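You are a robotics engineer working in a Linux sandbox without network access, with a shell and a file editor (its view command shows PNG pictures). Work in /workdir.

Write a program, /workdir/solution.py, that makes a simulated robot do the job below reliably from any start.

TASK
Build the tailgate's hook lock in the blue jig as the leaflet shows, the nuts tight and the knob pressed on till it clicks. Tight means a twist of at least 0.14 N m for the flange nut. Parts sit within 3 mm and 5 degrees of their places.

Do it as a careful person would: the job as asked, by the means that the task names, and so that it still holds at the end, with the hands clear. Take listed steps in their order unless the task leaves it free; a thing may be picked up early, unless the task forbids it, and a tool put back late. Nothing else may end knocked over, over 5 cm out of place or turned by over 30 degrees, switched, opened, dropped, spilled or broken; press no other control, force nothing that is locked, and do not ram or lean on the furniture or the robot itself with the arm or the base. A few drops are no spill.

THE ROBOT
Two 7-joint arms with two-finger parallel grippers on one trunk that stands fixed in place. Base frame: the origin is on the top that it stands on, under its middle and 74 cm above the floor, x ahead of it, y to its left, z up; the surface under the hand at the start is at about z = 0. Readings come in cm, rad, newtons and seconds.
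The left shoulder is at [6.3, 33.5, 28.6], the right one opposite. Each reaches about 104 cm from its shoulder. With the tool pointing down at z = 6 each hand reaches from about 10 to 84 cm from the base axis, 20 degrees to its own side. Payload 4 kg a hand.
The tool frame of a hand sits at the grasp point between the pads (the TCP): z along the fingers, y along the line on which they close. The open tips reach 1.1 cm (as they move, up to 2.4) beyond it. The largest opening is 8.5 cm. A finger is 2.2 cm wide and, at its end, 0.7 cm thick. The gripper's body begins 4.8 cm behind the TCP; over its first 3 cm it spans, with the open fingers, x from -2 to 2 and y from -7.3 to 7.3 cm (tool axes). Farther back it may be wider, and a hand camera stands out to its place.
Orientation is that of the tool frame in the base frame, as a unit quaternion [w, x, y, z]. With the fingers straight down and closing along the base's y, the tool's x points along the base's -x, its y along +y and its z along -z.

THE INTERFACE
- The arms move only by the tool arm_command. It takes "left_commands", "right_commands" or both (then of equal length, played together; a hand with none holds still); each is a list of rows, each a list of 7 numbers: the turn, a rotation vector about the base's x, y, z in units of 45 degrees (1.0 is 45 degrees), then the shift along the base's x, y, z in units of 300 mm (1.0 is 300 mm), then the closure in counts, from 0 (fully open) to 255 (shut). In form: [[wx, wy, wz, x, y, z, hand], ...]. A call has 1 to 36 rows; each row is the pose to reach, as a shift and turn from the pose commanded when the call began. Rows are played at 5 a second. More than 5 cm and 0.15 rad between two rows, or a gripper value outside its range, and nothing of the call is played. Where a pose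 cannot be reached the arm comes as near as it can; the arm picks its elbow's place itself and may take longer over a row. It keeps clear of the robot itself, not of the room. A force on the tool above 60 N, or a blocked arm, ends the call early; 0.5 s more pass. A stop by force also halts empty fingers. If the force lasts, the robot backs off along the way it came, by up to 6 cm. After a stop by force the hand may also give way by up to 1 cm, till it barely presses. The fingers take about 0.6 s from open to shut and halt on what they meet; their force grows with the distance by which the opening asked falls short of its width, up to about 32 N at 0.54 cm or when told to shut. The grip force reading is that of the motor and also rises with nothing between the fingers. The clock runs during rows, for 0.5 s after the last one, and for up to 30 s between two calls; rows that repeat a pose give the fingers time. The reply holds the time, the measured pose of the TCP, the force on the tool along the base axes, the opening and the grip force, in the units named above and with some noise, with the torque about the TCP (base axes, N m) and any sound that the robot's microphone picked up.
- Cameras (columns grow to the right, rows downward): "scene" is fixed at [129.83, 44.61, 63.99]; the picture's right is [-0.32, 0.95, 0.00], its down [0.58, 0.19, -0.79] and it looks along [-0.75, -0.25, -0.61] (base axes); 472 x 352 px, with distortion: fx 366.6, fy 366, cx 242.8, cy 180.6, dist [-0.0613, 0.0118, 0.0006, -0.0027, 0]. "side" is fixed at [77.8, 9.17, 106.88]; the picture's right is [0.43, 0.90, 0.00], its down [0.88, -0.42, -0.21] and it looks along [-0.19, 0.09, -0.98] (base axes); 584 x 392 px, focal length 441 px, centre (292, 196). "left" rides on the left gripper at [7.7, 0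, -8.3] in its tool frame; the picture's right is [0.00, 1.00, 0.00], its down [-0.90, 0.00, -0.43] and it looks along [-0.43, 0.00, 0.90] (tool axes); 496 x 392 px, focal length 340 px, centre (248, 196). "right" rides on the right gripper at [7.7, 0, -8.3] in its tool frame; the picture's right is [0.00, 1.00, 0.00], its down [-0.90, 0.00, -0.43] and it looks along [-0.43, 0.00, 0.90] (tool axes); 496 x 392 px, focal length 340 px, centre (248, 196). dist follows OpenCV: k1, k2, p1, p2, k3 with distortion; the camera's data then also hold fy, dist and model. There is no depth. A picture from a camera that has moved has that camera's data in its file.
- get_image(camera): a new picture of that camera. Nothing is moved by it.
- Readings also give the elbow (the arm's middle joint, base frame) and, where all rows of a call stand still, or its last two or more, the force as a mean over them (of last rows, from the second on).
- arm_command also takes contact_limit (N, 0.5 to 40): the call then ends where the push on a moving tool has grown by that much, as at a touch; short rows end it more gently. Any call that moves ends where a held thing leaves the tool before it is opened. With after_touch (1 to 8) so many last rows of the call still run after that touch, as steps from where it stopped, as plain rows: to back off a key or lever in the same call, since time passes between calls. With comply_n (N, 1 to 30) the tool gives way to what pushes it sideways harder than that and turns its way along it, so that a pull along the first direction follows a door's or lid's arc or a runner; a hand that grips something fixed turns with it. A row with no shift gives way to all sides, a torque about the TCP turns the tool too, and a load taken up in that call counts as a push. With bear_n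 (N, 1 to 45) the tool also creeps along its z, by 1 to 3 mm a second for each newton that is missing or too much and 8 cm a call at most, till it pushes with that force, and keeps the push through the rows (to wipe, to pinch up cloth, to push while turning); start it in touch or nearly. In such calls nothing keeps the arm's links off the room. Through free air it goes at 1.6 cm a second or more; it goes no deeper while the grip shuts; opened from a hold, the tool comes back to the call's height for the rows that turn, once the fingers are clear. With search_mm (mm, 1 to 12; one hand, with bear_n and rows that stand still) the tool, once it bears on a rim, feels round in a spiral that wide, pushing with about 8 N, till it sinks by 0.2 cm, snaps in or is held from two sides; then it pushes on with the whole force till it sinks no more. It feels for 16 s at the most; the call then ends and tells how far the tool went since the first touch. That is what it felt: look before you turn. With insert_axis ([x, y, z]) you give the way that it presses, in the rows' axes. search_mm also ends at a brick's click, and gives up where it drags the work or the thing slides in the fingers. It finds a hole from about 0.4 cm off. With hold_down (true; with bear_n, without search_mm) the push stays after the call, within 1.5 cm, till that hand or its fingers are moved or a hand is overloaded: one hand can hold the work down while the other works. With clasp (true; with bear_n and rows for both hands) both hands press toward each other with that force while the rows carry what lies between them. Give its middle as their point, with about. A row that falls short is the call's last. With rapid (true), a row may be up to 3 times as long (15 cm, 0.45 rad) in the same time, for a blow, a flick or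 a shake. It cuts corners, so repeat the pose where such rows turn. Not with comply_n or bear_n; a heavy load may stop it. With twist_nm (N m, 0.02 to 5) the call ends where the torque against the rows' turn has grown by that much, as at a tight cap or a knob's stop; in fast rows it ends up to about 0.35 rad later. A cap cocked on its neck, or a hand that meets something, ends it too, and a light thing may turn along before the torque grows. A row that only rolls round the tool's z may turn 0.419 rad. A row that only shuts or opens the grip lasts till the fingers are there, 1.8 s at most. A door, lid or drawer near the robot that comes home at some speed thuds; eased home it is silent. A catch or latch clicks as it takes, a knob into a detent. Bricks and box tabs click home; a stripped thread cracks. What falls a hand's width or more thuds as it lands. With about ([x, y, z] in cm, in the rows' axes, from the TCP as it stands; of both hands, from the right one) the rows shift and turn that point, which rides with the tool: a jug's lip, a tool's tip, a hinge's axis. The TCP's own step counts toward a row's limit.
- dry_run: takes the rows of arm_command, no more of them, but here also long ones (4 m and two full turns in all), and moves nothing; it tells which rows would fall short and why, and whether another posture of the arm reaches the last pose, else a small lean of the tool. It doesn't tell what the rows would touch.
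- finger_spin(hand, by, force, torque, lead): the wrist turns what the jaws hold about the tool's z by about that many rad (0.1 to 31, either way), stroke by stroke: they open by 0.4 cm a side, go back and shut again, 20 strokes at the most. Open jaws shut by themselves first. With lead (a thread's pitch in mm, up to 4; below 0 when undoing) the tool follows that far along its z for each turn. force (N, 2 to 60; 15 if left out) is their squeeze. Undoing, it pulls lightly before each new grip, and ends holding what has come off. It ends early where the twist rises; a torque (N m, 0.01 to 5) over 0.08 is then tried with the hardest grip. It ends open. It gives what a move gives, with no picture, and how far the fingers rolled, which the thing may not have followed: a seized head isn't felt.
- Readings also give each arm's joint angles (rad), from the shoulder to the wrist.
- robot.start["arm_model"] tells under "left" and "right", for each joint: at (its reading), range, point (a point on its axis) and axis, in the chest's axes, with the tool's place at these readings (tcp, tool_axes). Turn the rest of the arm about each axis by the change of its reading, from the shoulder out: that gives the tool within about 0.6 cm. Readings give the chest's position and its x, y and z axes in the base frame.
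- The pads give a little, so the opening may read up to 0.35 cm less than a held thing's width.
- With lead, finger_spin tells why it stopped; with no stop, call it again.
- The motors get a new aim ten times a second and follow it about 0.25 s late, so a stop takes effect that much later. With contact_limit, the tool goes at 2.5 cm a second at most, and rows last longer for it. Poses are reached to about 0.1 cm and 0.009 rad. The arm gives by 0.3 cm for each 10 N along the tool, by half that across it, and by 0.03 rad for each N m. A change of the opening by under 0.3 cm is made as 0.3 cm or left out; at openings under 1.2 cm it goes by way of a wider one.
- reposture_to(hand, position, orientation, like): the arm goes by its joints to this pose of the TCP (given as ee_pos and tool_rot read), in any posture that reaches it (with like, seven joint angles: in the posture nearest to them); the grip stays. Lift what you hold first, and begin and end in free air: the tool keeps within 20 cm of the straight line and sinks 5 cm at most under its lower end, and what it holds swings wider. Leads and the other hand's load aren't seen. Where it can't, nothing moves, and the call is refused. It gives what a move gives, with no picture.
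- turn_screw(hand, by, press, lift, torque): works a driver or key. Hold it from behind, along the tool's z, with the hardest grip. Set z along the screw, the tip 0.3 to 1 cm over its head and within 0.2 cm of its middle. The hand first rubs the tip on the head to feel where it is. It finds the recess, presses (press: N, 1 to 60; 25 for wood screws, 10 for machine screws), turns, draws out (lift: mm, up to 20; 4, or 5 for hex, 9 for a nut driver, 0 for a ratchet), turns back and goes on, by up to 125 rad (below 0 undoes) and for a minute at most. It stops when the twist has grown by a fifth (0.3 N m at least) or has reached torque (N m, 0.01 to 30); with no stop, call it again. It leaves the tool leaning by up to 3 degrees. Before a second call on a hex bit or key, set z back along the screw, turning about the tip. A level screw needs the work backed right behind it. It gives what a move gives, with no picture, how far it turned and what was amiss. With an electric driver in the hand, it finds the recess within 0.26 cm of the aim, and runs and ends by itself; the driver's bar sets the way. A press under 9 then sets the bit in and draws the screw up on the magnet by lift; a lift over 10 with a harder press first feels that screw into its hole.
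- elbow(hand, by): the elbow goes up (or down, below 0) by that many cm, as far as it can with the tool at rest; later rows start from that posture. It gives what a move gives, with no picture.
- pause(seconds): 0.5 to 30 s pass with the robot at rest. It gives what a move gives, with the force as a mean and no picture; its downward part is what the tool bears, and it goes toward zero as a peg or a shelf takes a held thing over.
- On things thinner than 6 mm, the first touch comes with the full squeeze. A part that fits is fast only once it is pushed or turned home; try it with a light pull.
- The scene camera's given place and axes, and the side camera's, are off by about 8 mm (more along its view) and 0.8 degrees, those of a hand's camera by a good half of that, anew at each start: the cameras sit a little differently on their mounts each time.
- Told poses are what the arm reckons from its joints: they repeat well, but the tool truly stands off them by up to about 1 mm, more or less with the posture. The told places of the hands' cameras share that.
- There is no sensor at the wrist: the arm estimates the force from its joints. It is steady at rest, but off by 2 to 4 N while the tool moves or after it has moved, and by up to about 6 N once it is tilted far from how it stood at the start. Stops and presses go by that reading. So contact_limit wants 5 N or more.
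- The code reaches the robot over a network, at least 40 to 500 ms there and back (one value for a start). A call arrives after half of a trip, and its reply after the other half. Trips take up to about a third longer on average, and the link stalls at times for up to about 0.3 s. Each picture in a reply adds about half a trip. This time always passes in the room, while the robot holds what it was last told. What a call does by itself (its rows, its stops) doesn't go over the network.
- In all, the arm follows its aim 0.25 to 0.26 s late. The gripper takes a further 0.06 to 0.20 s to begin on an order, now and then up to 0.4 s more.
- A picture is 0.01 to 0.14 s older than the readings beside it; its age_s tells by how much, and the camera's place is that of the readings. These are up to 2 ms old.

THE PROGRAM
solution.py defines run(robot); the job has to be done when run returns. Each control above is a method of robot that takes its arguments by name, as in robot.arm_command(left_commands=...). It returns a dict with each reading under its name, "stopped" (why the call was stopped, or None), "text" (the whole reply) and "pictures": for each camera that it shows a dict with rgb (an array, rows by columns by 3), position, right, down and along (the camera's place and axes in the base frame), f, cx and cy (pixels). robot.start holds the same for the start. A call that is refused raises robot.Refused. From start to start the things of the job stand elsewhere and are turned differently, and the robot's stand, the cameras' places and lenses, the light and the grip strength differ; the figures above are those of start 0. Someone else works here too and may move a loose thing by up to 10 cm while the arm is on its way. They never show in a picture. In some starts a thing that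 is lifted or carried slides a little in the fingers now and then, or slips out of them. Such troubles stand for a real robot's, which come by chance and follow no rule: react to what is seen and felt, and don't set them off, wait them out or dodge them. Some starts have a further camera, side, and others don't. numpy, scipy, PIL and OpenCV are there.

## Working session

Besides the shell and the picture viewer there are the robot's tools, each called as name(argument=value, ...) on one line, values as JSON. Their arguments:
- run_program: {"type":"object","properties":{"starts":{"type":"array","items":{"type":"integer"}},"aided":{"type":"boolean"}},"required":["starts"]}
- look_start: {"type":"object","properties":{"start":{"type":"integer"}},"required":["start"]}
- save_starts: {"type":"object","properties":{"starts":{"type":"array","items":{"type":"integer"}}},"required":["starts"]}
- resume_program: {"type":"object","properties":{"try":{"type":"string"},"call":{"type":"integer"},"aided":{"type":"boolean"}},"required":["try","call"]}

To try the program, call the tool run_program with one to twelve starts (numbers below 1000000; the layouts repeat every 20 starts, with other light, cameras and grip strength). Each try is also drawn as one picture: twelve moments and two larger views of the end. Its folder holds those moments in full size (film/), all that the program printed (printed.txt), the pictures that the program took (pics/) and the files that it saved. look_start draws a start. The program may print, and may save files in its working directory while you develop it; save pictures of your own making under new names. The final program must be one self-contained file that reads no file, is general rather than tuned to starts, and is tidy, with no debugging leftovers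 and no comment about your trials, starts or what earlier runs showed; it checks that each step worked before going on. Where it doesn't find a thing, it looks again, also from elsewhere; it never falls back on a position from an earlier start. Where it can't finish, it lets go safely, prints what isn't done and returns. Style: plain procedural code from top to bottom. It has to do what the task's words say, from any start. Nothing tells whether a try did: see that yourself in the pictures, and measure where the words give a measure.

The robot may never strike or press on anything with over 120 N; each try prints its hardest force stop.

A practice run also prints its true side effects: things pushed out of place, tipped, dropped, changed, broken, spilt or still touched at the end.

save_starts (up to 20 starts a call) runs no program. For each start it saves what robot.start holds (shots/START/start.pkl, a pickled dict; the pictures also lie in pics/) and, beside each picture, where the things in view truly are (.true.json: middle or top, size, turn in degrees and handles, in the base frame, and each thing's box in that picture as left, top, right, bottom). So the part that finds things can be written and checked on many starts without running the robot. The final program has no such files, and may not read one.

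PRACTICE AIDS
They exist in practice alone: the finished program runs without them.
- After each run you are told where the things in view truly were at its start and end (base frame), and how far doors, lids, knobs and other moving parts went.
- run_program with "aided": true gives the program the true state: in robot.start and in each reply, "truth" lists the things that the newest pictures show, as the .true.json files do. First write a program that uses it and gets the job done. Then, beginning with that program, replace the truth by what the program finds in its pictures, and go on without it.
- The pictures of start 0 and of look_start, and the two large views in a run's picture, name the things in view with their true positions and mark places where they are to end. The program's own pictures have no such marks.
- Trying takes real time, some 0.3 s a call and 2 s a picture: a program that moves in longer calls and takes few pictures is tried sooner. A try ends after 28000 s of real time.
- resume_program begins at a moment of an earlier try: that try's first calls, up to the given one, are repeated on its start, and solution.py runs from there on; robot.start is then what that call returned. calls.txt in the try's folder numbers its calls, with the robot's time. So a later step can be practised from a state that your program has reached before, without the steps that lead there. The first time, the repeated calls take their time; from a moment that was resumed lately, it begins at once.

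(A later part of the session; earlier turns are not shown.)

```bash
cd /workdir && cat src/g_grasp.py
```

```text
# ---------------------------------------------------------------- Choosing a grasp

ROUND, FLATS = np.arange(24) * np.pi / 12, np.array([0, np.pi])

# Where a part can be gripped: x and y of the spot, the foot and the top of the wall there, the wall's half length,
# the width, and the ways in which the hand may face. A part is built in by its first site, the back plate by any;
# the others serve to fetch it from an awkward place.
SITES = {
    "back plate": [(*STUDS[k], 1.6, 5.1, 0, 0.98, ROUND) for k in (2, 1, 0)],
    "cover plate": [(1.1, -4.66, 0.3, 2.35, 1.3, 0.24, FLATS), (0, -4.66, 0.3, 2.35, 0, 5, FLATS + np.pi / 2)],
    "hook": [(-4.15, 1.46, 0, 1, 1.1, 1.96, FLATS - 0.16), (0.26, -1.02, 0, 1, 0, 6.12, FLATS + 0.245),
             (0.5, -2, 0, 1, 0.6, 2.75, FLATS + 1.816), (-8.42, 0.1, 0, 1, 0.4, 2.15, FLATS + np.pi / 2)],
    "lever": [(3.2, 0, 0, 1, 1.2, 2, FLATS), (8, 0, 1, 2.4, 0, 1, ROUND), (-0.26, -1.02, 0, 1, 0, 6.12, FLATS - 0.245),
              (-0.5, -2, 0, 1, 0.6, 2.75, FLATS + 1.326)],
    "link bar": [(0, 0, 0, 0.8, 1.2, 2.02, FLATS), (3.4, 0, 0, 0.8, 0, 2.02, FLATS), (-3.4, 0, 0, 0.8, 0, 2.02, FLATS)],
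    "buffer": [(0, 0, 0.6, 3.3, 0, 2.18, ROUND)],
    "bush": [(0, 0, 0.6, 3.3, 0, 1.58, ROUND)],
    "washer": [(0, 0, 0, 0.4, 0, 2.96, ROUND)],
    "collar": [(0, 0, 0, 1.8, 0, 2.5, ROUND)],
    "link pin": [(0, 0, 1.7, 2.6, 0, 1.58, ROUND), (0, 0, 0.3, 1.5, 0, 0.78, ROUND)],
    "nut": [(0, 0, 0.25, 1.4, 0.4, 1.7, ROUND[::4]), (0, 0, 0.25, 1.4, 0, 1.95, ROUND)],
    "safety pin": [(0, 0, 4.8, 5.6, 0, 2.2, ROUND), (0, 0, 3.8, 4.6, 0, 1.4, ROUND), (0, 0, 2, 3.6, 0, 0.76, ROUND)],
    "knob": [(0, 0, 1.9, 2.8, 0, 3, ROUND), (0, 0, 0, 0.9, 0, 1.74, ROUND)],
}

# The heavy parts: their weight in N and their centre of gravity.
HEAVY = {"back plate": (5.3, (0.6, 0.9)), "cover plate": (2.6, (1.2, -0.6)),
         "hook": (2.4, (-3, 0.1)), "lever": (2.2, (2.2, -0.6))}


def weight_of(thing):
    return HEAVY.get(thing.kind, (0.5,))[0]


def ajar(width):
    """The opening with which the fingers pass a part."""
    return max(width + 0.8, 1.3)


def grasps_at(site, upright):
    """Tool poses in the part's frame, by facing and by stance, and for each stance how poorly it holds."""
    x, y, low, high, half, width, facings = site
    most_lean, lowest_tip = (64, low - 0.45) if upright else (176, low - 1.2)
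    lean, rise, aside = (values.ravel() for values in np.meshgrid(
        np.radians(np.arange(-most_lean, most_lean + 1, 8)), np.arange(max(lowest_tip, high - 3.2), high + (0.5 if upright else 1.2), 0.15),
        np.arange(-4, 5) * 0.2))
    turn, tip = attitude(0 * lean, lean), tip_at(width)
    stances = frame(np.c_[aside, 0 * aside, rise] - tip * turn[..., 2], turn)
    along, height = (values.ravel() for values in np.meshgrid(np.linspace(-half, half, 7), np.linspace(low, high, 25)))
    wall = apply(inv(stances), np.c_[along, 0 * along, height])
    touching = (abs(wall[..., 0]) < 0.95) & (wall[..., 2] < tip - 0.05) & (wall[..., 2] > tip - 3.4)
    count = np.maximum(touching.sum(1), 1)
    share = np.minimum(1, touching.mean(1) / 0.85 * max(1, half / 0.9))
    off_middle = (abs((touching * wall[..., 0]).sum(1)) + abs((touching * along).sum(1))) / count
    shallow = np.maximum(0, 0.6 - (touching * (tip - wall[..., 2])).max(1))
    costs = 3 * (1 - share) + 0.8 * off_middle + 0.1 * abs(aside) + 3 * shallow
    good = (share > 0.3) & ((costs <= np.repeat(costs.reshape(-1, 9).min(1), 9)) | (not upright))
    return frame((x, y, 0), about(2, facings))[:, None] @ stances[good], costs[good]


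def reach_cost(poses, width, lifts=(0, 5)):
    """The cost of working at tool poses, from the tool's slant, the table, and the joints' limits at some lifts."""
    margin = np.min([joints_for(raised(poses, lift))[1] for lift in lifts], 0) if lifts else 1
    tips = (poses[..., 2, 3] + tip_at(width) * poses[..., 2, 2] - 1.1 * abs(poses[..., 2, 0])
            - (width / 2 + 0.7) * abs(poses[..., 2, 1]))
    slant, camera_low = abs(1 + poses[..., 2, 2]) ** 0.5, np.minimum(poses[..., 2, 0], 0)
    return np.where(tips > S.table + 0.12, strain(margin) + 1.5 * slant + 2 * camera_low ** 2, np.inf)


def crowding(poses, width, around, itself=(), graze=0.0):
    """The cost of bringing the fingers down to tool poses among the solids around, astride the part itself."""
    costs, balls = np.zeros(len(poses)), hand_balls(ajar(width))
    for lift, wanted in ((0, 0.25), (0.7, 0.7), (2, 1), (4.5, 1)):
        left = np.isfinite(costs)
        if left.any():
            lifted = raised(poses[left], lift)
            gap = np.minimum(clearance(lifted, balls, around, 1.0) + graze, lowest(lifted, balls) - S.table)
            clear = (gap > 0.1) & (clearance(lifted, balls, itself, 0.5) > 0.12)
            costs[left] += np.where(clear, 2.5 * np.maximum(0, wanted + graze - gap), np.inf)
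    return costs


def plan_grasp(thing, site, goal, final, graze=0.0, skew=0.0):
    """The best way to hold a thing at a site, both where it lies and at a goal; None if there is none.

    Of a goal that is not final, only the height and the tilt count. The fingers may graze the thing's neighbours,
    and may meet it askew and turn it as they shut. The plan's spin turns a round part at its goal.
    """
    around, itself, width = obstacles(thing), solids(S.shapes[thing.kind], thing.pose), site[5]
    holds, poor = grasps_at(site, thing.pose[2, 2] > 0.9 and goal[2, 2] > 0.9)
    turned, gape = flat(*site[:2], 0, skew) @ flat(-site[0], -site[1], 0), width + 4 * abs(skew)
    picks, places = thing.pose @ turned @ holds, goal @ holds
    later = reach_cost(places, width, (0, 5, 9)) if final else 0.3 * reach_cost(places, width, ())
    if final and thing.kind == "nut":
        later[places[..., 2, 2] > -0.999] = np.inf  # it is spun about the tool's axis
    any_way_round = KINDS[thing.kind][2] != 1
    hoped, known = np.broadcast_to(later.min(0), later.shape) if any_way_round else later, {}

    def placing(facing, stance):
        facings = tuple(range(len(holds))) if any_way_round else (facing,)
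        if (facings, stance) not in known:
            total = later[facings, stance] + crowding(places[facings, stance], width, around if final else ())
            known[facings, stance] = total.min(), facings[np.argmin(total)]
        return known[facings, stance]

    def crowds(group):
        facing, stance = np.unravel_index(group, later.shape)
        costs = crowding(picks[facing, stance], gape, around, itself, graze)
        for k in np.flatnonzero(np.isfinite(costs)):
            costs[k] += placing(facing[k], stance[k])[0] - hoped[facing[k], stance[k]]
        return costs

    costs = poor + reach_cost(picks, width) + hoped + 1.5 * np.maximum(0, shoulder_load(picks, weight_of(thing)) - 32.3)
    weight, centre = HEAVY.get(thing.kind, (0, (0, 0)))
    arm = weight * np.array([*np.subtract(centre, site[:2]), 0])
    moment = abs(np.cross(arm, holds[..., :3, 1])[..., 2])
    swivels = site[6] is ROUND and thing.kind in HEAVY
    pivots = swivels & (moment > 3.5)  # a stud turns between the pads if much weight hangs to their side
    costs += 0.2 * moment + 0.1 * norm(arm) + 30 * pivots
    for failed in thing.failed:
        costs += 4 * np.maximum(0, 1 - norm(picks[..., :3, :3] - failed[:3, :3], axis=(-2, -1)))
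    best, cost = cheapest(costs.ravel(), crowds, 80)
    if best is None:
        return None
    facing, stance = np.unravel_index(best, later.shape)
    spin = holds[placing(facing, stance)[1], stance] @ inv(holds[facing, stance])
    return SimpleNamespace(hold=holds[facing, stance], grasp=turned @ holds[facing, stance], width=width, gape=gape,
                           cost=cost, spin=spin, final=final, swivels=swivels, pivots=pivots[facing, stance])


def table_rests(kind):
    """The poses in which a part may be set down on the table, the better one first."""
    return [frame((0, 0, S.table + height), about(1, tilt)) for height, tilt in KINDS[kind][3]
            if tilt < np.pi and (tilt or not height)]


def direct_grasp(thing, goal):
    """The best grasp that builds the thing in; None if there is none."""
    plans = [plan_grasp(thing, site, goal, True) for site in SITES[thing.kind][:3 if thing.kind == "back plate" else 1]]
    return min((plan for plan in plans if plan is not None), key=lambda plan: plan.cost, default=None)


def choose_grasp(thing, goal):
    """A grasp that builds the thing in; failing a fair one, one that only fetches it or sets it up."""
    direct, sites = direct_grasp(thing, goal), SITES[thing.kind]
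    if direct is not None and direct.cost < 6:
        return direct
    for graze, skews in ((0, [0]), (0.35, [0]), (0.2, [-0.25, 0.25]), (0.2, [-0.5, 0.5])):
        for rest in table_rests(thing.kind):
            plans = [(site, plan_grasp(thing, site, rest, False, graze, skew)) for site in sites for skew in skews
                     if not skew or (site[6] is not ROUND and site[5] < 3)]
            options = [(plan.cost + 5 + 2 * (site is not sites[0]), plan) for site, plan in plans if plan is not None]
            if direct is not None:
                options.append((direct.cost, direct))
            if options:
                return min(options, key=lambda option: option[0])[1]
    return None


def rest_for_grip():
    """The pose in which the held part is best set down: a proper rest, or else one tipped as little as can be."""
    corners, turns = S.shapes[S.held.kind].corners, KINDS[S.held.kind][2] or 24
    spins = frame(turn=about(2, np.arange(turns) * 2 * np.pi / turns))
    for tilt in np.arange(9) * 0.15:
        for rest in table_rests(S.held.kind):
            tools = np.vstack([rest @ spins @ inv(S.grip) @ frame(turn=about(1, way)) for way in (tilt, -tilt)])
            tools[:, 2, 3] += S.table - apply(tools @ S.grip, corners)[..., 2].min(1)
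            over_it = raised(tools, 0.3)
            costs = reach_cost(over_it, S.width, ()) + crowding(over_it, S.width, ()) + 5 * abs(tools[:, 2, 1])
            if np.isfinite(costs.min()):
                return tools[np.argmin(costs)] @ S.grip
    pose = raised(tool() @ S.grip, S.table + 0.5 - lowest(tool()[None], moving_balls())[0])
    return frame((0, 0, pose[2, 3]), pose[:3, :3])


def spare_place(rest, goal):
    """A free place on the table for the held thing, best one from which it can be built in; None if there is none."""
    thing, around = S.held, obstacles()
    spots = pose_grid(np.arange(20, 90, 3.0), np.arange(-9, 36, 3.0) * S.side, np.arange(12) * np.pi / 6)
    poses = spots @ raised(rest, -S.table)
    tools, radius = poses @ inv(S.grip), norm((spots[:, :3, 3] - shoulder())[:, :2], axis=1)
    points = S.shapes[thing.kind].points
    joints, margin = joints_for(tools)
    costs = (strain(np.minimum(margin, joints_for(raised(tools, 5))[1]))
             + 0.01 * norm(tools[:, :3, 3] - tool()[:3, 3], axis=1)
             + 0.3 * joint_distance(joints, reading("joint angles")) + 0.1 * np.maximum(0, abs(radius - 48) - 8)
             + 0.4 * np.maximum(0, -S.side * spots[:, 1, 3]) + 0.2 * np.maximum(0, abs(apply(poses, points[::3])[..., 1]).max(1) - 28))
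    for spot in S.shunned:
        costs[norm(poses[:, :2, 3] - spot[:2], axis=1) < 6] += 5

    def crowds(group):
        gap = clearance(poses[group], np.c_[points, 0 * points[:, 0]], around, 3.5)
        return np.where(gap > 1, 3.5 - gap, np.inf) + crowding(raised(tools[group], 0.15), S.width, around)

    options = []
    for _ in range(12):
        best, cost = cheapest(costs, crowds)
        if best is None or sum(option < 50 for option, _ in options) == 4:
            break
        near = norm(poses[:, :3, 3] - poses[best, :3, 3], axis=1) < 7
        costs[near & (spots[:, :2, 0] @ spots[best, :2, 0] > 0)] += 0.5
        costs[best] = np.inf
        plan = direct_grasp(SimpleNamespace(kind=thing.kind, pose=poses[best], failed=[]), goal)
        options.append((cost + (plan.cost if plan else 50), best))
    return poses[min(options)[1]] if options else None
```

```bash
cd /workdir && cat src/h_handle.py
```

```text
# ---------------------------------------------------------------- Picking up and putting down

def note(*words):
    pass


def can_stand_at(poses, gap=1.0):
    return (joints_for(poses)[1] > 0.05) & (free_room(poses) > gap)


def close_views(thing, grasp):
    """Two pictures of a thing from either side, with the hand held as for the grasp."""
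    middle, views = middle_of(thing), []
    back = 6 + 0.7 * max(0, norm(apply(inv(grasp) @ thing.pose, S.shapes[thing.kind].corners), axis=1).max() - 4)
    blockers = obstacles(thing)
    nearer = np.sign(apply(inv(grasp), tool()[:3, 3])[1]) or 1
    for side in (nearer, -nearer):
        poses = np.array([raised(grasp @ frame((x, side * y, -back - more)), up) for y in (3.5, 2, 0.5)
                          for more, up in ((0, 0), (0, 2), (3, 0), (-3, 3), (3, 3)) for x in (0, -2.5, 2.5)])
        poses = [pose for pose in poses[can_stand_at(poses)]
                 if not hidden(middle[None], (pose @ S.mount)[:3, 3], blockers)[0]]
        if poses and travel(poses[0]):
            views.append(snap())
        else:
            views += look_at(middle, back + 14, grasp, views, thing)
    return views


def review(views, middle, target):
    """Brings the known things round a point up to date: some may have been moved."""
    for thing in loose():
        showing = views_of(middle_of(thing), views)
        if norm(middle_of(thing) - middle) < 14 and (len(showing) > 1 or (showing and thing is target)):
            match = refit(thing, showing, obstacles(thing), 0.1 if len(showing) > 1 else 0.01)
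            note("review", thing.kind, match, thing.pose[:3, 3], thing is target)
            if match < 0.5:
                forget(thing)
    take_stock(views, middle, (18, 18) if S.lost else (12, 12))


def is_known(thing):
    return any(thing is other for other in S.things)


def check_grip(view, fresh=False):
    """Measures how the held part sits in the fingers, and tells whether it could.

    One picture hardly tells a small part's height from its place along the pads. So the height is trusted while
    the grip is fresh, and later the place is, since a part slides downward.
    """
    body, pose, blockers = S.shapes[S.held.kind], view.tool @ S.grip, obstacles()
    closing = view.tool[:3, 1]
    level = unit(np.cross(closing, UP))
    pivot = frame(apply(view.tool, (0, 0, tip_at(view.opening) - 0.7)), np.c_[level, closing, np.cross(level, closing)])
    long = np.ptp(body.corners, axis=0).max() > 5
    slack = ((0.05, 0.05, 0.05, 0.02, 0.02, 0.02) if long else
             (0.1, 0.05, 0.006, 0.001, 0.003, 0.001) if fresh else (0.012, 0.03, 0.2, 0.001, 0.003, 0.001))
    guesses = [(0, 0, slide, 0.05 * slide) for slide in ((0,) if fresh else (0, 0.3, 0.6, 0.9, 1.2, 1.5))]
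    guesses += [(tilt, spin, slide, 0.08 if long else 0.3) for spin in sorted(np.arange(-7, 8) * 0.17, key=abs)
                for slide in (0, 0.4, 1) for tilt in (0, -0.1, 0.1, -0.2, 0.2, -0.35, 0.35, -0.5, 0.5)
                if (S.swivels if spin else tilt)]
    match, best = 0, pose
    for tilt, spin, slide, doubt in guesses:
        if match + doubt < 0.85:
            start = raised(pivot @ frame(turn=about(1, tilt) @ about(2, spin)) @ inv(pivot) @ pose, -slide)
            wide = np.maximum(slack, (0.1, 0, 0.1, 0, 0.05, 0.05 * S.swivels)) if tilt or spin else slack
            start = fit([(body, start)], [view], pivot, wide, blockers, (8, 5, 3, 2, 1.5)) @ start
            score = support(body, start, [view], blockers) - doubt
            if score > match:
                match, best = score, start
    note("grip", S.held.kind, match, change(inv(pivot) @ pose, inv(pivot) @ best), view.opening)
    measured = match > (0.55 if long else 0.35)
    S.grip, S.doubt = (inv(view.tool) @ best, 0.0) if measured else (S.grip, 1.5 * long * (not fresh))
    return measured


def over(thing, pose, gap):
    """A tool pose raised till the finger tips are a gap over a thing, or have left it well behind."""
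    top = apply(thing.pose, S.shapes[thing.kind].corners)[:, 2].max()
    return raised(pose, np.clip(top + gap - lowest(pose[None], hand_balls(opening())[:50])[0], 1.5, 5))


def let_go():
    """Opens the fingers, and draws them up and off the part."""
    thing, S.held = S.held, None
    thing.pose = tool() @ S.grip
    set_fingers(ajar(S.width))
    glide(over(thing, tool(), 1.2), 1.5)


def draw_in(distance):
    """Slides the held part over the table towards the middle of the arm's reach, by the freest way."""
    start, inward = tool(), (shoulder() - tool()[:3, 3]) * (1, 1, 0)
    inward = unit(inward) * np.sign(norm(inward) - 45)
    ends = [frame(about(2, aside) @ inward * distance / np.cos(aside)) @ start for aside in (0, -0.3, 0.3, -0.6, 0.6, -0.9, 0.9)]
    gaps = [clearance(np.linspace(start, end, 6)[1:], moving_balls(), obstacles(), 0.7).min() for end in ends]
    return glide(ends[np.argmax(gaps)], 0.5, contact_limit=15)


def lift_off():
    """Lifts the held part clear, and tells whether it came. A load too heavy for the stretched arm is drawn nearer."""
    weight = weight_of(S.held)
    for _ in range(6):
        start = tool()
        if shoulder_load(start, weight) < 33.1:
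            height = next((up for up in (4, 5, 6, 7) if free_room(raised(start, up)[None])[0] > 0.5), 4)
            glide(raised(start, height), 0.5, contact_limit=weight + 9)
            if tool()[2, 3] > start[2, 3] + 2.5:
                return True
            too_heavy = shoulder_load(start, weight) > 31 or "blocked" in (S.reply["stopped"] or "")
            glide(start, 0.4, contact_limit=10)
            if not too_heavy:
                return False
        draw_in(2)
    return False


def close_on(thing, plan):
    """Brings the open fingers down on a thing and shuts them; tells whether they hold it."""
    grasp = thing.pose @ plan.grasp
    above = over(thing, grasp, 0.8)
    if not travel(above):
        return False
    still = support(*part_of(thing), [snap()], obstacles(thing))
    note("still", still)
    if still < 0.3:
        return False
    if glide(grasp, 0.4, contact_limit=9) and norm(change(tool(), grasp)[:3]) < 0.25:
        S.grip = inv(tool()) @ grasp @ inv(plan.hold)
        S.grip[1, 3] = inv(plan.hold)[1, 3]
        set_fingers(0)
        if max(0.4 * plan.width, plan.width - 0.5) < opening() < plan.width + 0.3:
            return True
        set_fingers(ajar(plan.gape))
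    glide(above, 1.5)
    return False


def pick(thing, goal):
    """Picks a thing up and gives the plan by which it is held; None where that fails."""
    plan, before = choose_grasp(thing, goal), thing.pose
    if plan is None:
        review(view_round(middle_of(thing), 22, 2), middle_of(thing), thing)
    else:
        set_fingers(ajar(plan.gape))
        review(close_views(thing, thing.pose @ plan.grasp), middle_of(thing), thing)
    if not is_known(thing):
        return None
    step, itself = change(before, thing.pose), solids(*part_of(thing))
    if (plan is None or norm(step[:3]) > 0.5 or norm(step[3:]) > 0.15
            or np.isinf(crowding((thing.pose @ plan.grasp)[None], plan.gape, obstacles(thing), itself)[0])):
        plan = choose_grasp(thing, goal)
    thing.failed.append(np.zeros((4, 4)) if plan is None else thing.pose @ plan.grasp)
    if plan is None:
        if len(thing.failed) > 2:
            forget(thing)
        return None
    set_fingers(ajar(plan.gape))
    note("plan", thing.kind, plan.cost, plan.final, (thing.pose @ plan.grasp)[:3, 3], np.degrees(np.arcsin((thing.pose @ plan.hold)[2, 0])))
    if not close_on(thing, plan):
        return None
    S.held, S.width, S.swivels = thing, plan.width, plan.swivels
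    check_grip(snap(), True)
    if plan.pivots and len(thing.failed) < 4:
        for _ in range(3):
            draw_in(2)
        let_go()
    elif not lift_off():
        let_go()
    elif not check_grip(snap()):
        put_down_here()
    return None if S.held is None else plan


def height_over(goal):
    return (tool() @ S.grip)[2, 3] - goal[2, 3]


def lower(goal, tight=(), spiral=2):
    """Lowers the held part to its goal, slowly at the tight heights, and feels for the way where it sticks."""
    for _ in range(len(tight) + 2):
        heights, down = [], height_over(goal)
        while down > -0.05:
            down = max(-0.05, down - (0.08 if any(-0.3 < down - level < 0.5 for level in (*tight, 0)) else 0.3))
            heights.append(down)
        for first in range(0, len(heights), 36):
            steps = [change(S.aim, raised(goal, down) @ inv(S.grip)) for down in heights[first:first + 36]]
            if not play(steps, contact_limit=6):
                break
        stuck = height_over(goal)
        if stuck < 0.2 or not tight:
            return
        note("stuck", stuck)
        play(np.zeros((2, 6)), bear_n=9, search_mm=spiral, insert_axis=[0, 0, -1])
        if not 0.2 < height_over(goal) < stuck - 0.25:
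            return
        goal = frame((*(tool() @ S.grip)[:2, 3], goal[2, 3]), goal[:3, :3])


def set_down(goal):
    """Puts the held part on a free spot of the table, handy for its goal; tells whether it could."""
    for _ in range(6):
        place = spare_place(rest_for_grip(), goal)
        if place is None:
            return False
        if travel(raised(place, 3 + 2 * S.doubt) @ inv(S.grip)):
            measured = check_grip(snap())
            if measured:
                glide(raised(place, 2.5) @ inv(S.grip))
            lower(place)
            note("down", height_over(place), place[:3, 3])
            if height_over(place) < 0.45 or not measured:
                S.held.failed = []
                let_go()
                return True
            glide(raised(tool(), 3))
        S.shunned.append(place[:3, 3])
    return False


def put_down_here():
    """Lowers the held part till it touches something, and lets it go."""
    drop = lowest(tool()[None], hand_balls(opening()))[0] - S.table - 0.2
    glide(raised(tool(), -drop), 0.3, contact_limit=6)
    let_go()
```

```bash
cd /workdir && cat src/i_build.py src/r_run.py && cat t9.py t.py
```

```text
# ---------------------------------------------------------------- The leaflet's steps

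# Each part, the step whose part it goes on, its place there, and the heights over that place at which it threads on.
STEPS = [
    ("back plate", None, NEST[:3, 3], (0.5,)),
    ("buffer", 0, (*STUDS[2], 0.25), (5.2, 3.3)),
    ("bush", 0, (*STUDS[0], 0.25), (5.2, 3.3)),
    ("bush", 0, (*STUDS[1], 0.25), (5.2, 3.3)),
    ("washer", 2, (0, 0, 0), (5.2, 3.3)),
    ("washer", 3, (0, 0, 0), (5.2, 3.3)),
    ("lever", 3, (0, 0, 0.4), (4.8, 2.9)),
    ("hook", 2, (0, 0, 0.4), (4.8, 2.9, 1.8)),
    ("link bar", 0, (0, TAILS[0][1], 1.65), (0,)),
    ("link pin", 8, (-3.4, 0, -0.9), (1.7, 0.9)),
    ("link pin", 8, (3.4, 0, -0.9), (1.7, 0.9)),
    ("collar", 2, (0, 0, 1.4), (3.8, 1.9)),
    ("collar", 3, (0, 0, 1.4), (3.8, 1.9)),
    ("cover plate", 0, (0, 0, 3.55), (1.9,)),
    ("nut", 0, (*STUDS[0], 3.8), (1.7,)),
    ("nut", 0, (*STUDS[1], 3.8), (1.7,)),
    ("nut", 0, (*STUDS[2], 3.8), (1.7,)),
    ("safety pin", 13, (*PIN_HOLE, -3.55), (3.8, 1.65, 0.25)),
    ("knob", 6, (8, 0, 1), (1.8,)),
]

# How far over their places some parts are let go, spun or pressed.
SHORT = {"washer": 0.3, "nut": 0.95, "knob": 0.5}
PITCH, TIGHT = 0.15, 0.25  # of the nuts' thread, and their twist in N m
NUT_GRIP = 2.75  # the TCP's height over a nut's foot


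def goal_of(number):
    """Where a step's part is to go, from how the parts under it sit."""
    kind, base, place, _ = STEPS[number]
    yaw = yaw_of(S.jig.pose if base is None or kind in ("hook", "lever") else S.built[0].pose)
    spot = apply(S.jig.pose if base is None else S.built[base].pose, place)
    if kind == "link bar":
        ends = np.array([apply(S.built[7].pose, (0.8, -3.2, 1)), apply(S.built[6].pose, (-0.8, -3.2, 1))])
        spot, yaw = ends.mean(0), np.arctan2(*(ends[1] - ends[0])[1::-1])
    return flat(*spot, yaw)


def find_lock(views):
    """Fits the jig and all that is built to the views, and then the lock alone, which has some play in the jig."""
    if S.held is not None:
        views = [SimpleNamespace(**{**vars(view), "blockers": view.blockers + solids(S.shapes[S.held.kind], view.tool @ S.grip)})
                 for view in views]
    for things, slack in (([S.jig, *S.built], (0.1, 0.1, 0.03, 1e-4, 1e-4, 0.002)), (S.built, (0.05, 0.05, 1e-4, 1e-4, 1e-4, 0.005))):
        if things:
            motion = fit([part_of(thing) for thing in things], views, S.jig.pose, slack, obstacles(*things))
            note("lock", change(S.jig.pose, motion @ S.jig.pose))
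            for thing in things:
                thing.pose = motion @ thing.pose


def settle(thing, views):
    """Measures how a part has come to sit in the lock; gives how well it then matches the views."""
    body, blockers, pivot = S.shapes[thing.kind], obstacles(thing), flat(*thing.pose[:3, 3], yaw_of(thing.pose))
    starts = [thing.pose @ flat(0, 0, 0, k * np.pi / 15) for k in range(5 if thing.kind == "nut" else 1)]
    fits = [fit([(body, start)], views, pivot, (0.05, 0.05, 0.002, 1e-4, 1e-4, 0.02), blockers) @ start
            for start in starts]
    matches = [support(body, pose, views, blockers) for pose in fits]
    note("settle", thing.kind, max(matches), change(thing.pose, fits[np.argmax(matches)]))
    thing.pose = fits[np.argmax(matches)]
    return max(matches)


def sits_home(thing):
    """Looks whether a part that was just let go is in its place; where that is in doubt, from two more sides."""
    views, place = [snap()], thing.pose
    find_lock(views)
    if settle(thing, views) > 0.7:
        return True
    thing.pose = place
    for _ in range(2):
        views += look_at(middle_of(thing), 22, unlike=views, subject=thing, slant=0.45)
    return settle(thing, views) > (0.4 if thing.kind in ("nut", "knob") else 0.55)


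def line_up(number, plan):
    """Brings the held part just over its place, and measures both; gives its goal, or None."""
    lift, views = STEPS[number][3][0] + 0.8, []
    for height in (lift + 4, lift):
        if not travel(raised(goal_of(number) @ plan.spin, height) @ inv(S.grip)):
            return None
        views.append(snap())
        if not check_grip(views[-1]):
            return None
        find_lock(views)
    goal = goal_of(number) @ plan.spin
    askew = norm(change(inv(plan.hold), S.grip)[3:]) > 0.1
    if askew and np.isinf(crowding((raised(goal, SHORT.get(S.held.kind, 0)) @ inv(S.grip))[None], S.width, obstacles())[0]):
        return None
    return goal if glide(raised(goal, lift) @ inv(S.grip)) else None


def run_down_nut(goal):
    """Spins the held nut from the start of its thread till it is tight; tells whether it went all the way."""
    thing, S.held, rolled = S.held, None, 0
    start = frame((*tool()[:2, 3], goal[2, 3] + SHORT["nut"] + NUT_GRIP), tool()[:3, :3])
    for _ in range(6):
        level = start[2, 3] - min(rolled * PITCH / (2 * np.pi), SHORT["nut"])
        if tool()[2, 3] > level + 0.25:
            set_fingers(ajar(S.width))
            glide(frame((*start[:2, 3], level), tool()[:3, :3]), 0.1, contact_limit=6)
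        take(S.robot.finger_spin(hand=S.hand, by=25, lead=10 * PITCH, torque=TIGHT))
        S.closure = counts(opening())
        rolled += float(S.reply["text"].split("fingers rolled:")[1].split()[0])
        if S.reply["stopped"]:
            break
    note("rolled", rolled, S.reply["stopped"])
    tight = "torque asked" in (S.reply["stopped"] or "") and rolled * PITCH / (2 * np.pi) > SHORT["nut"] - 0.35
    thing.pose = goal
    glide(over(thing, tool(), 1.2), 1.5)
    return tight


def press_on_knob(goal):
    """Presses the held knob on, harder each time, till it clicks; tells whether it did."""
    for force in (14, 20, 26, 32):
        if not S.clicked:
            play(np.zeros((6, 6)), bear_n=force, insert_axis=[0, 0, -1])
            note("pressed", force, height_over(goal), S.clicked)
    for _ in range(4):
        if reading("ft_force")[2] > 4:
            glide(raised(tool(), 0.04 * reading("ft_force")[2]), 0.15)
    return S.clicked


def build_in(number, plan):
    """Takes the held part to its place and fits it there; tells whether it went home."""
    thing, short = S.held, SHORT.get(S.held.kind, 0)
    for spiral in (2, 3, 4):
        goal = line_up(number, plan)
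        if goal is None:
            return False
        above, S.clicked = tool(), False
        aside = 0.07 * min(thing.tries, 1) * about(2, 2.4 * thing.tries)[0]  # a new try aims a little elsewhere
        thing.tries += 1
        lower(frame(aside + short * UP) @ goal, list(np.subtract(STEPS[number][3], short)), spiral)
        check_grip(snap())
        note("seat", change(raised(goal, short), tool() @ S.grip), reading("ft_force"))
        if height_over(goal) < short + 0.3 and (thing.kind != "knob" or press_on_knob(goal)):
            break
        low = tool()
        if not glide(above, 0.3, contact_limit=weight_of(thing) + 9) and tool()[2, 3] < above[2, 3] - 0.7:
            glide(low, 0.3, contact_limit=10)  # it sticks, and must not lift the lock
            if height_over(goal) < 0.25:
                break
            let_go()
            forget(thing)
            return False
    else:
        return False
    if thing.kind == "nut":
        done = run_down_nut(goal)
    else:
        let_go()
        thing.pose, done = goal, True
    if not (done and sits_home(thing)):
        forget(thing)
        return False
    return True


def is_home(thing, goal):
    """Whether a part is within 3 mm and 5 degrees of its place."""
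    askew = KINDS[thing.kind][2] in (1, 2) and abs(thing.pose[:2, 0] @ goal[:2, 1]) > 0.08
    return norm(thing.pose[:3, 3] - goal[:3, 3]) < 0.28 and thing.pose[2, 2] > 0.998 and not askew


def bother(thing):
    """How much trouble a loose part promises; one that lies on the jig has to go first."""
    away = abs(norm((thing.pose[:3, 3] - shoulder())[:2]) - 48) / 50
    return len(thing.failed) + (thing.match < 0.8) + away - 3 * (overlap(thing, S.jig) > 0.3)


def try_step(number):
    """Makes one try at a step; gives the part if it is then built in."""
    kind, goal = STEPS[number][0], goal_of(number)
    thing = min(loose(kind), key=bother)
    if kind not in ("nut", "knob") and is_home(thing, goal):
        return thing
    goal = raised(goal, 0.3 * (kind == "washer"))
    plan = pick(thing, goal)
    if plan is not None and plan.final and build_in(number, plan):
        return thing
    if S.held is not None and not set_down(goal):
        put_down_here()
    return None


def do_step(number):
    """Tries a step till its part is built in, and looks for parts that go astray; tells whether that worked."""
    kind = STEPS[number][0]
    for _ in range(12):
        search_lost()
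        if not loose(kind) and not search_table(kind):
            return False
        try:
            thing = try_step(number)
        except Slipped:
            note("SLIPPED", S.held.kind, (tool() @ S.grip)[:3, 3])
            thing, S.held.pose = None, tool() @ S.grip
            forget(S.held)
            S.held = None
            glide(raised(tool(), max(0, S.table + 14 - tool()[2, 3])))
        if thing is not None:
            thing.built = True
            S.built.append(thing)
            return True
    return False


# ---------------------------------------------------------------- The job

def find_work():
    """Finds the jig and the leaflet in the fixed cameras, failing that in all; tells whether both were seen."""
    pictures = {name: picture for name, picture in S.robot.start["pictures"].items() if name in ("scene", "side")}
    for _ in range(3):
        views = plain_views(pictures)
        seen = find_jig(views, pose_grid(np.arange(25, 80), np.arange(-30, 31), np.arange(24) * np.pi / 24))
        S.side = 1 if S.jig.pose[1, 3] > 0 else -1
        facings = np.pi * (S.side > 0) + np.linspace(-0.5, 0.5, 21)
        if find_leaflet(views, pose_grid(np.arange(30, 75), np.arange(-22, 23), facings)) and seen:
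            return True
        pictures = {name: S.robot.get_image(camera=name)["pictures"][name] for name in S.robot.start["pictures"]}
    return False


def survey():
    """Measures the jig and finds the parts with the hand camera; tells whether the jig could be measured."""
    for _ in range(3):
        S.mount, views = MOUNT, view_jig()
        if len(views) > 3:
            S.wood = wood_tint(views)
            for view in views:
                view.wood = S.wood
            if find_jig(views) and calibrate(views):
                break
    else:
        return False
    views += view_table()
    find_leaflet(views)
    take_stock(views, *table_side())
    note("missing", missing())
    for kind in missing():
        if not search(kind, views, *table_side()):
            search_table(kind)
    note("missing", missing())
    return True


def out_of_place():
    """Looks at the lock from three sides; gives the parts that should show in their places there and do not."""
    views = view_round(S.jig.pose[:3, 3] + 3 * UP, 28, 3)
    find_lock(views)
    return [thing.kind for number, thing in enumerate(S.built) if shown_share(thing, views, obstacles(thing)) > 0.3
            and not (settle(thing, views) > 0.35 and is_home(thing, goal_of(number)))]


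def run(robot):
    vars(S).clear()
    vars(S).update(robot=robot, reply=robot.start, shapes=make_shapes(), things=[], built=[], lost=[], shunned=[],
                   held=None, doubt=0.0, swivels=False, closure=0, clicked=False, table=0.0, mount=MOUNT, slips=[], wood=None)
    S.jig, S.leaflet = new_thing("jig", np.eye(4)), new_thing("leaflet", np.eye(4))
    if not find_work():
        print("Nothing is built: the jig or the leaflet was not found.")
        return
    S.own, S.home = own_solids(), frame((42, 24 * S.side, 24), attitude(0, 0))
    if not rest_other_arm():
        print("Nothing is built: the idle arm did not get out of the way.")
        return
    if survey():
        for number in range(len(STEPS)):
            if not do_step(number):
                break
    astray = out_of_place() if S.built else []
    clear = travel(S.home)
    if len(S.built) < len(STEPS):
        print("Not built in:", ", ".join(step[0] for step in STEPS[len(S.built):]))
    if astray:
        print("Not seen in place at the end:", ", ".join(astray))
    if not clear:
        print("The hand did not get back to its resting place.")
    if len(S.built) == len(STEPS) and not astray:
        print("The lock is built.")
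exec(open('t.py').read().split("if __name__")[0])
import collections
rng = np.random.default_rng(int(sys.argv[1])); R = collections.defaultdict(lambda: [0, 0]); t0 = time.time()
while time.time() - t0 < float(sys.argv[2]):
    n = rng.integers(19); world(n); S.built = []; k = rng.integers(19)
    if len(sys.argv) > 3 and STEPS[k][0] not in sys.argv[3:]: continue
    for j in range(k):
        th = loose(STEPS[j][0])[0]; th.pose = goal_of(j); th.built = True; S.built.append(th)
    kind = STEPS[k][0]; th = loose(kind)[0]; rests = [r for r in KINDS[kind][3] if r[1] or not r[0]]; h, tilt = rests[rng.integers(len(rests))]
    body = S.shapes[kind]; around = obstacles(th); balls = np.c_[body.points, 0 * body.points[:, 0]]
    for _ in range(30):
        x, y = apply(S.jig.pose, (rng.normal(0, 9), rng.normal(0, 7), 0))[:2]
        P = frame((x, y, S.table + h), about(2, rng.uniform(0, 7)) @ about(1, tilt) @ about(2, np.pi / 6 * (kind == 'nut')))
        lv = [z for z in (0, 1, 1.25, 4.8) if clearance(raised(P, z + .12)[None], balls, around)[0] > 0]
        if not lv: continue
        z = lv[0]; c = apply(raised(P, z), body.corners.mean(0)); pts = np.array([[c[0] + dx, c[1] + dy, S.table + z - .1] for dx in (-.5, .5) for dy in (-.5, .5)])
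        if z == 0 or all(any(depth_in(pl, p[None])[0] > 0 for pl, _, _ in around) for p in pts): break
    else: continue
    th.pose = raised(P, z); out = []; stage(th, raised(goal_of(k), .3 * (kind == 'washer')), out); key = (kind, round(tilt, 1)); R[key][1] += 1
    if any('NONE ' in o or 'NOSPOT' in o for o in out) or len([o for o in out if o.startswith('S:')]) > 3:
        R[key][0] += 1; print(n, k, key, 'z', z, apply(inv(S.jig.pose), c)[:2].round(1), [o[:30] for o in out], flush=True)
print({k: v for k, v in sorted(R.items())})
exec(open('sv.py').read())
import sys, os
def world(n):
    f = f'v/world{n}.pkl'
    V = load(n); S.lost=[]; S.shunned=[]; S.doubt=0
    for t in S.things: t.failed=[]
    if not os.path.exists(f):
        take_stock(V, *table_side()); pickle.dump([(t.kind, t.pose) for t in loose()], open(f, 'wb'))
    else:
        for k, p in pickle.load(open(f, 'rb')): new_thing(k, p)
    return V
def fake(T):
    S.reply = {f'{S.hand}_ee_pos': T[:3, 3], f'{S.hand}_tool_rot': np.roll(Rotation.from_matrix(T[:3, :3]).as_quat(), 1), f'{S.hand}_joint angles': joints_for(T)[0], f'{S.hand}_opening': 2}
LEGS = []
def glide(goal, *a, **k): return True
def follow(top, stops, goal):
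    P = pose_at(postures_along(np.array([joints_for(top)[0], *stops]))) @ S.grip; LEGS.append((len(stops), round(top[2, 3]), round(float(np.arccos(min(1, P[:, 2, 2].min()))), 2))); return True
def trip(goal, out):
    LEGS.clear(); t = time.time(); S.home = frame((42, 24 * S.side, 24), attitude(0, 0)); ok = travel(goal)
    if not ok: out.append(f'NONE-route {S.held.kind}')
    elif len(LEGS) > 1 or (S.swivels and LEGS and LEGS[0][2] > .2): out.append(f'{S.held.kind}{LEGS} {time.time() - t:.0f}s')
    return ok
def stage(th, g, out):
    for k in range(5):
        t1 = time.time(); p = choose_grasp(th, g); m = middle_of(th)
        if p is None: out.append(f"NONE {th.kind}[{m[0]:.0f},{m[1]:.0f}]"); return
        if p.cost > 5 or not p.final or k:
            out.append(f"{'' if p.final else 'S:'}{th.kind if not k else '>'}[{m[0]:.0f},{m[1]:.0f}] c{p.cost:.1f} l{np.degrees(np.arcsin((th.pose @ p.grasp)[2, 0])):.0f}" + (f" w{p.width}" if p.width != SITES[th.kind][0][5] else ''))
        S.held = th; S.width = p.width; S.grip = inv(p.hold); S.swivels = p.swivels; fake(raised(th.pose @ p.grasp, 4))
        if p.pivots:
            S.held = None; d = unit((shoulder() - th.pose[:3, 3]) * (1, 1, 0)); d *= np.sign(norm((shoulder() - th.pose[:3, 3])[:2]) - 45); th.pose = frame(6 * d) @ th.pose; out.append('drag'); continue
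        if p.swivels and shoulder_load(tool(), 5.3) > 33.1:
            for _ in range(6):
                if shoulder_load(raised(tool(), -4), weight_of(th)) > 33.1: fake(frame(2 * unit((shoulder() - tool()[:3, 3]) * (1, 1, 0))) @ tool())
        if p.final:
            if trip(raised(g, max(STEPS[len(S.built)][3]) + 4.8) @ p.spin @ p.hold, out): S.held = None; break
        sp = spare_place(rest_for_grip(), g)
        if sp is not None: trip(raised(sp, 3) @ p.hold, out)
        S.held = None
        if sp is None: out[-1] += ' NOSPOT'; return
        th.pose = sp
        if time.time() - t1 > 15: out.append(f"slow {time.time() - t1:.0f}")
if __name__ == '__main__':
  for n in map(int, sys.argv[1:]):
    world(n); t0 = time.time(); out = []
    S.built = []
    for k, (kind, *_) in enumerate(STEPS[:int(os.environ.get('N', 19))]):
        goal = goal_of(k); g = raised(goal, .3 if kind == 'washer' else 0)
        th = loose(kind)[0]; stage(th, g, out)
        th.pose = goal; th.built = True; S.built.append(th)
    print(n, f"{time.time() - t0:.0f}s", ' | '.join(out), flush=True)
```

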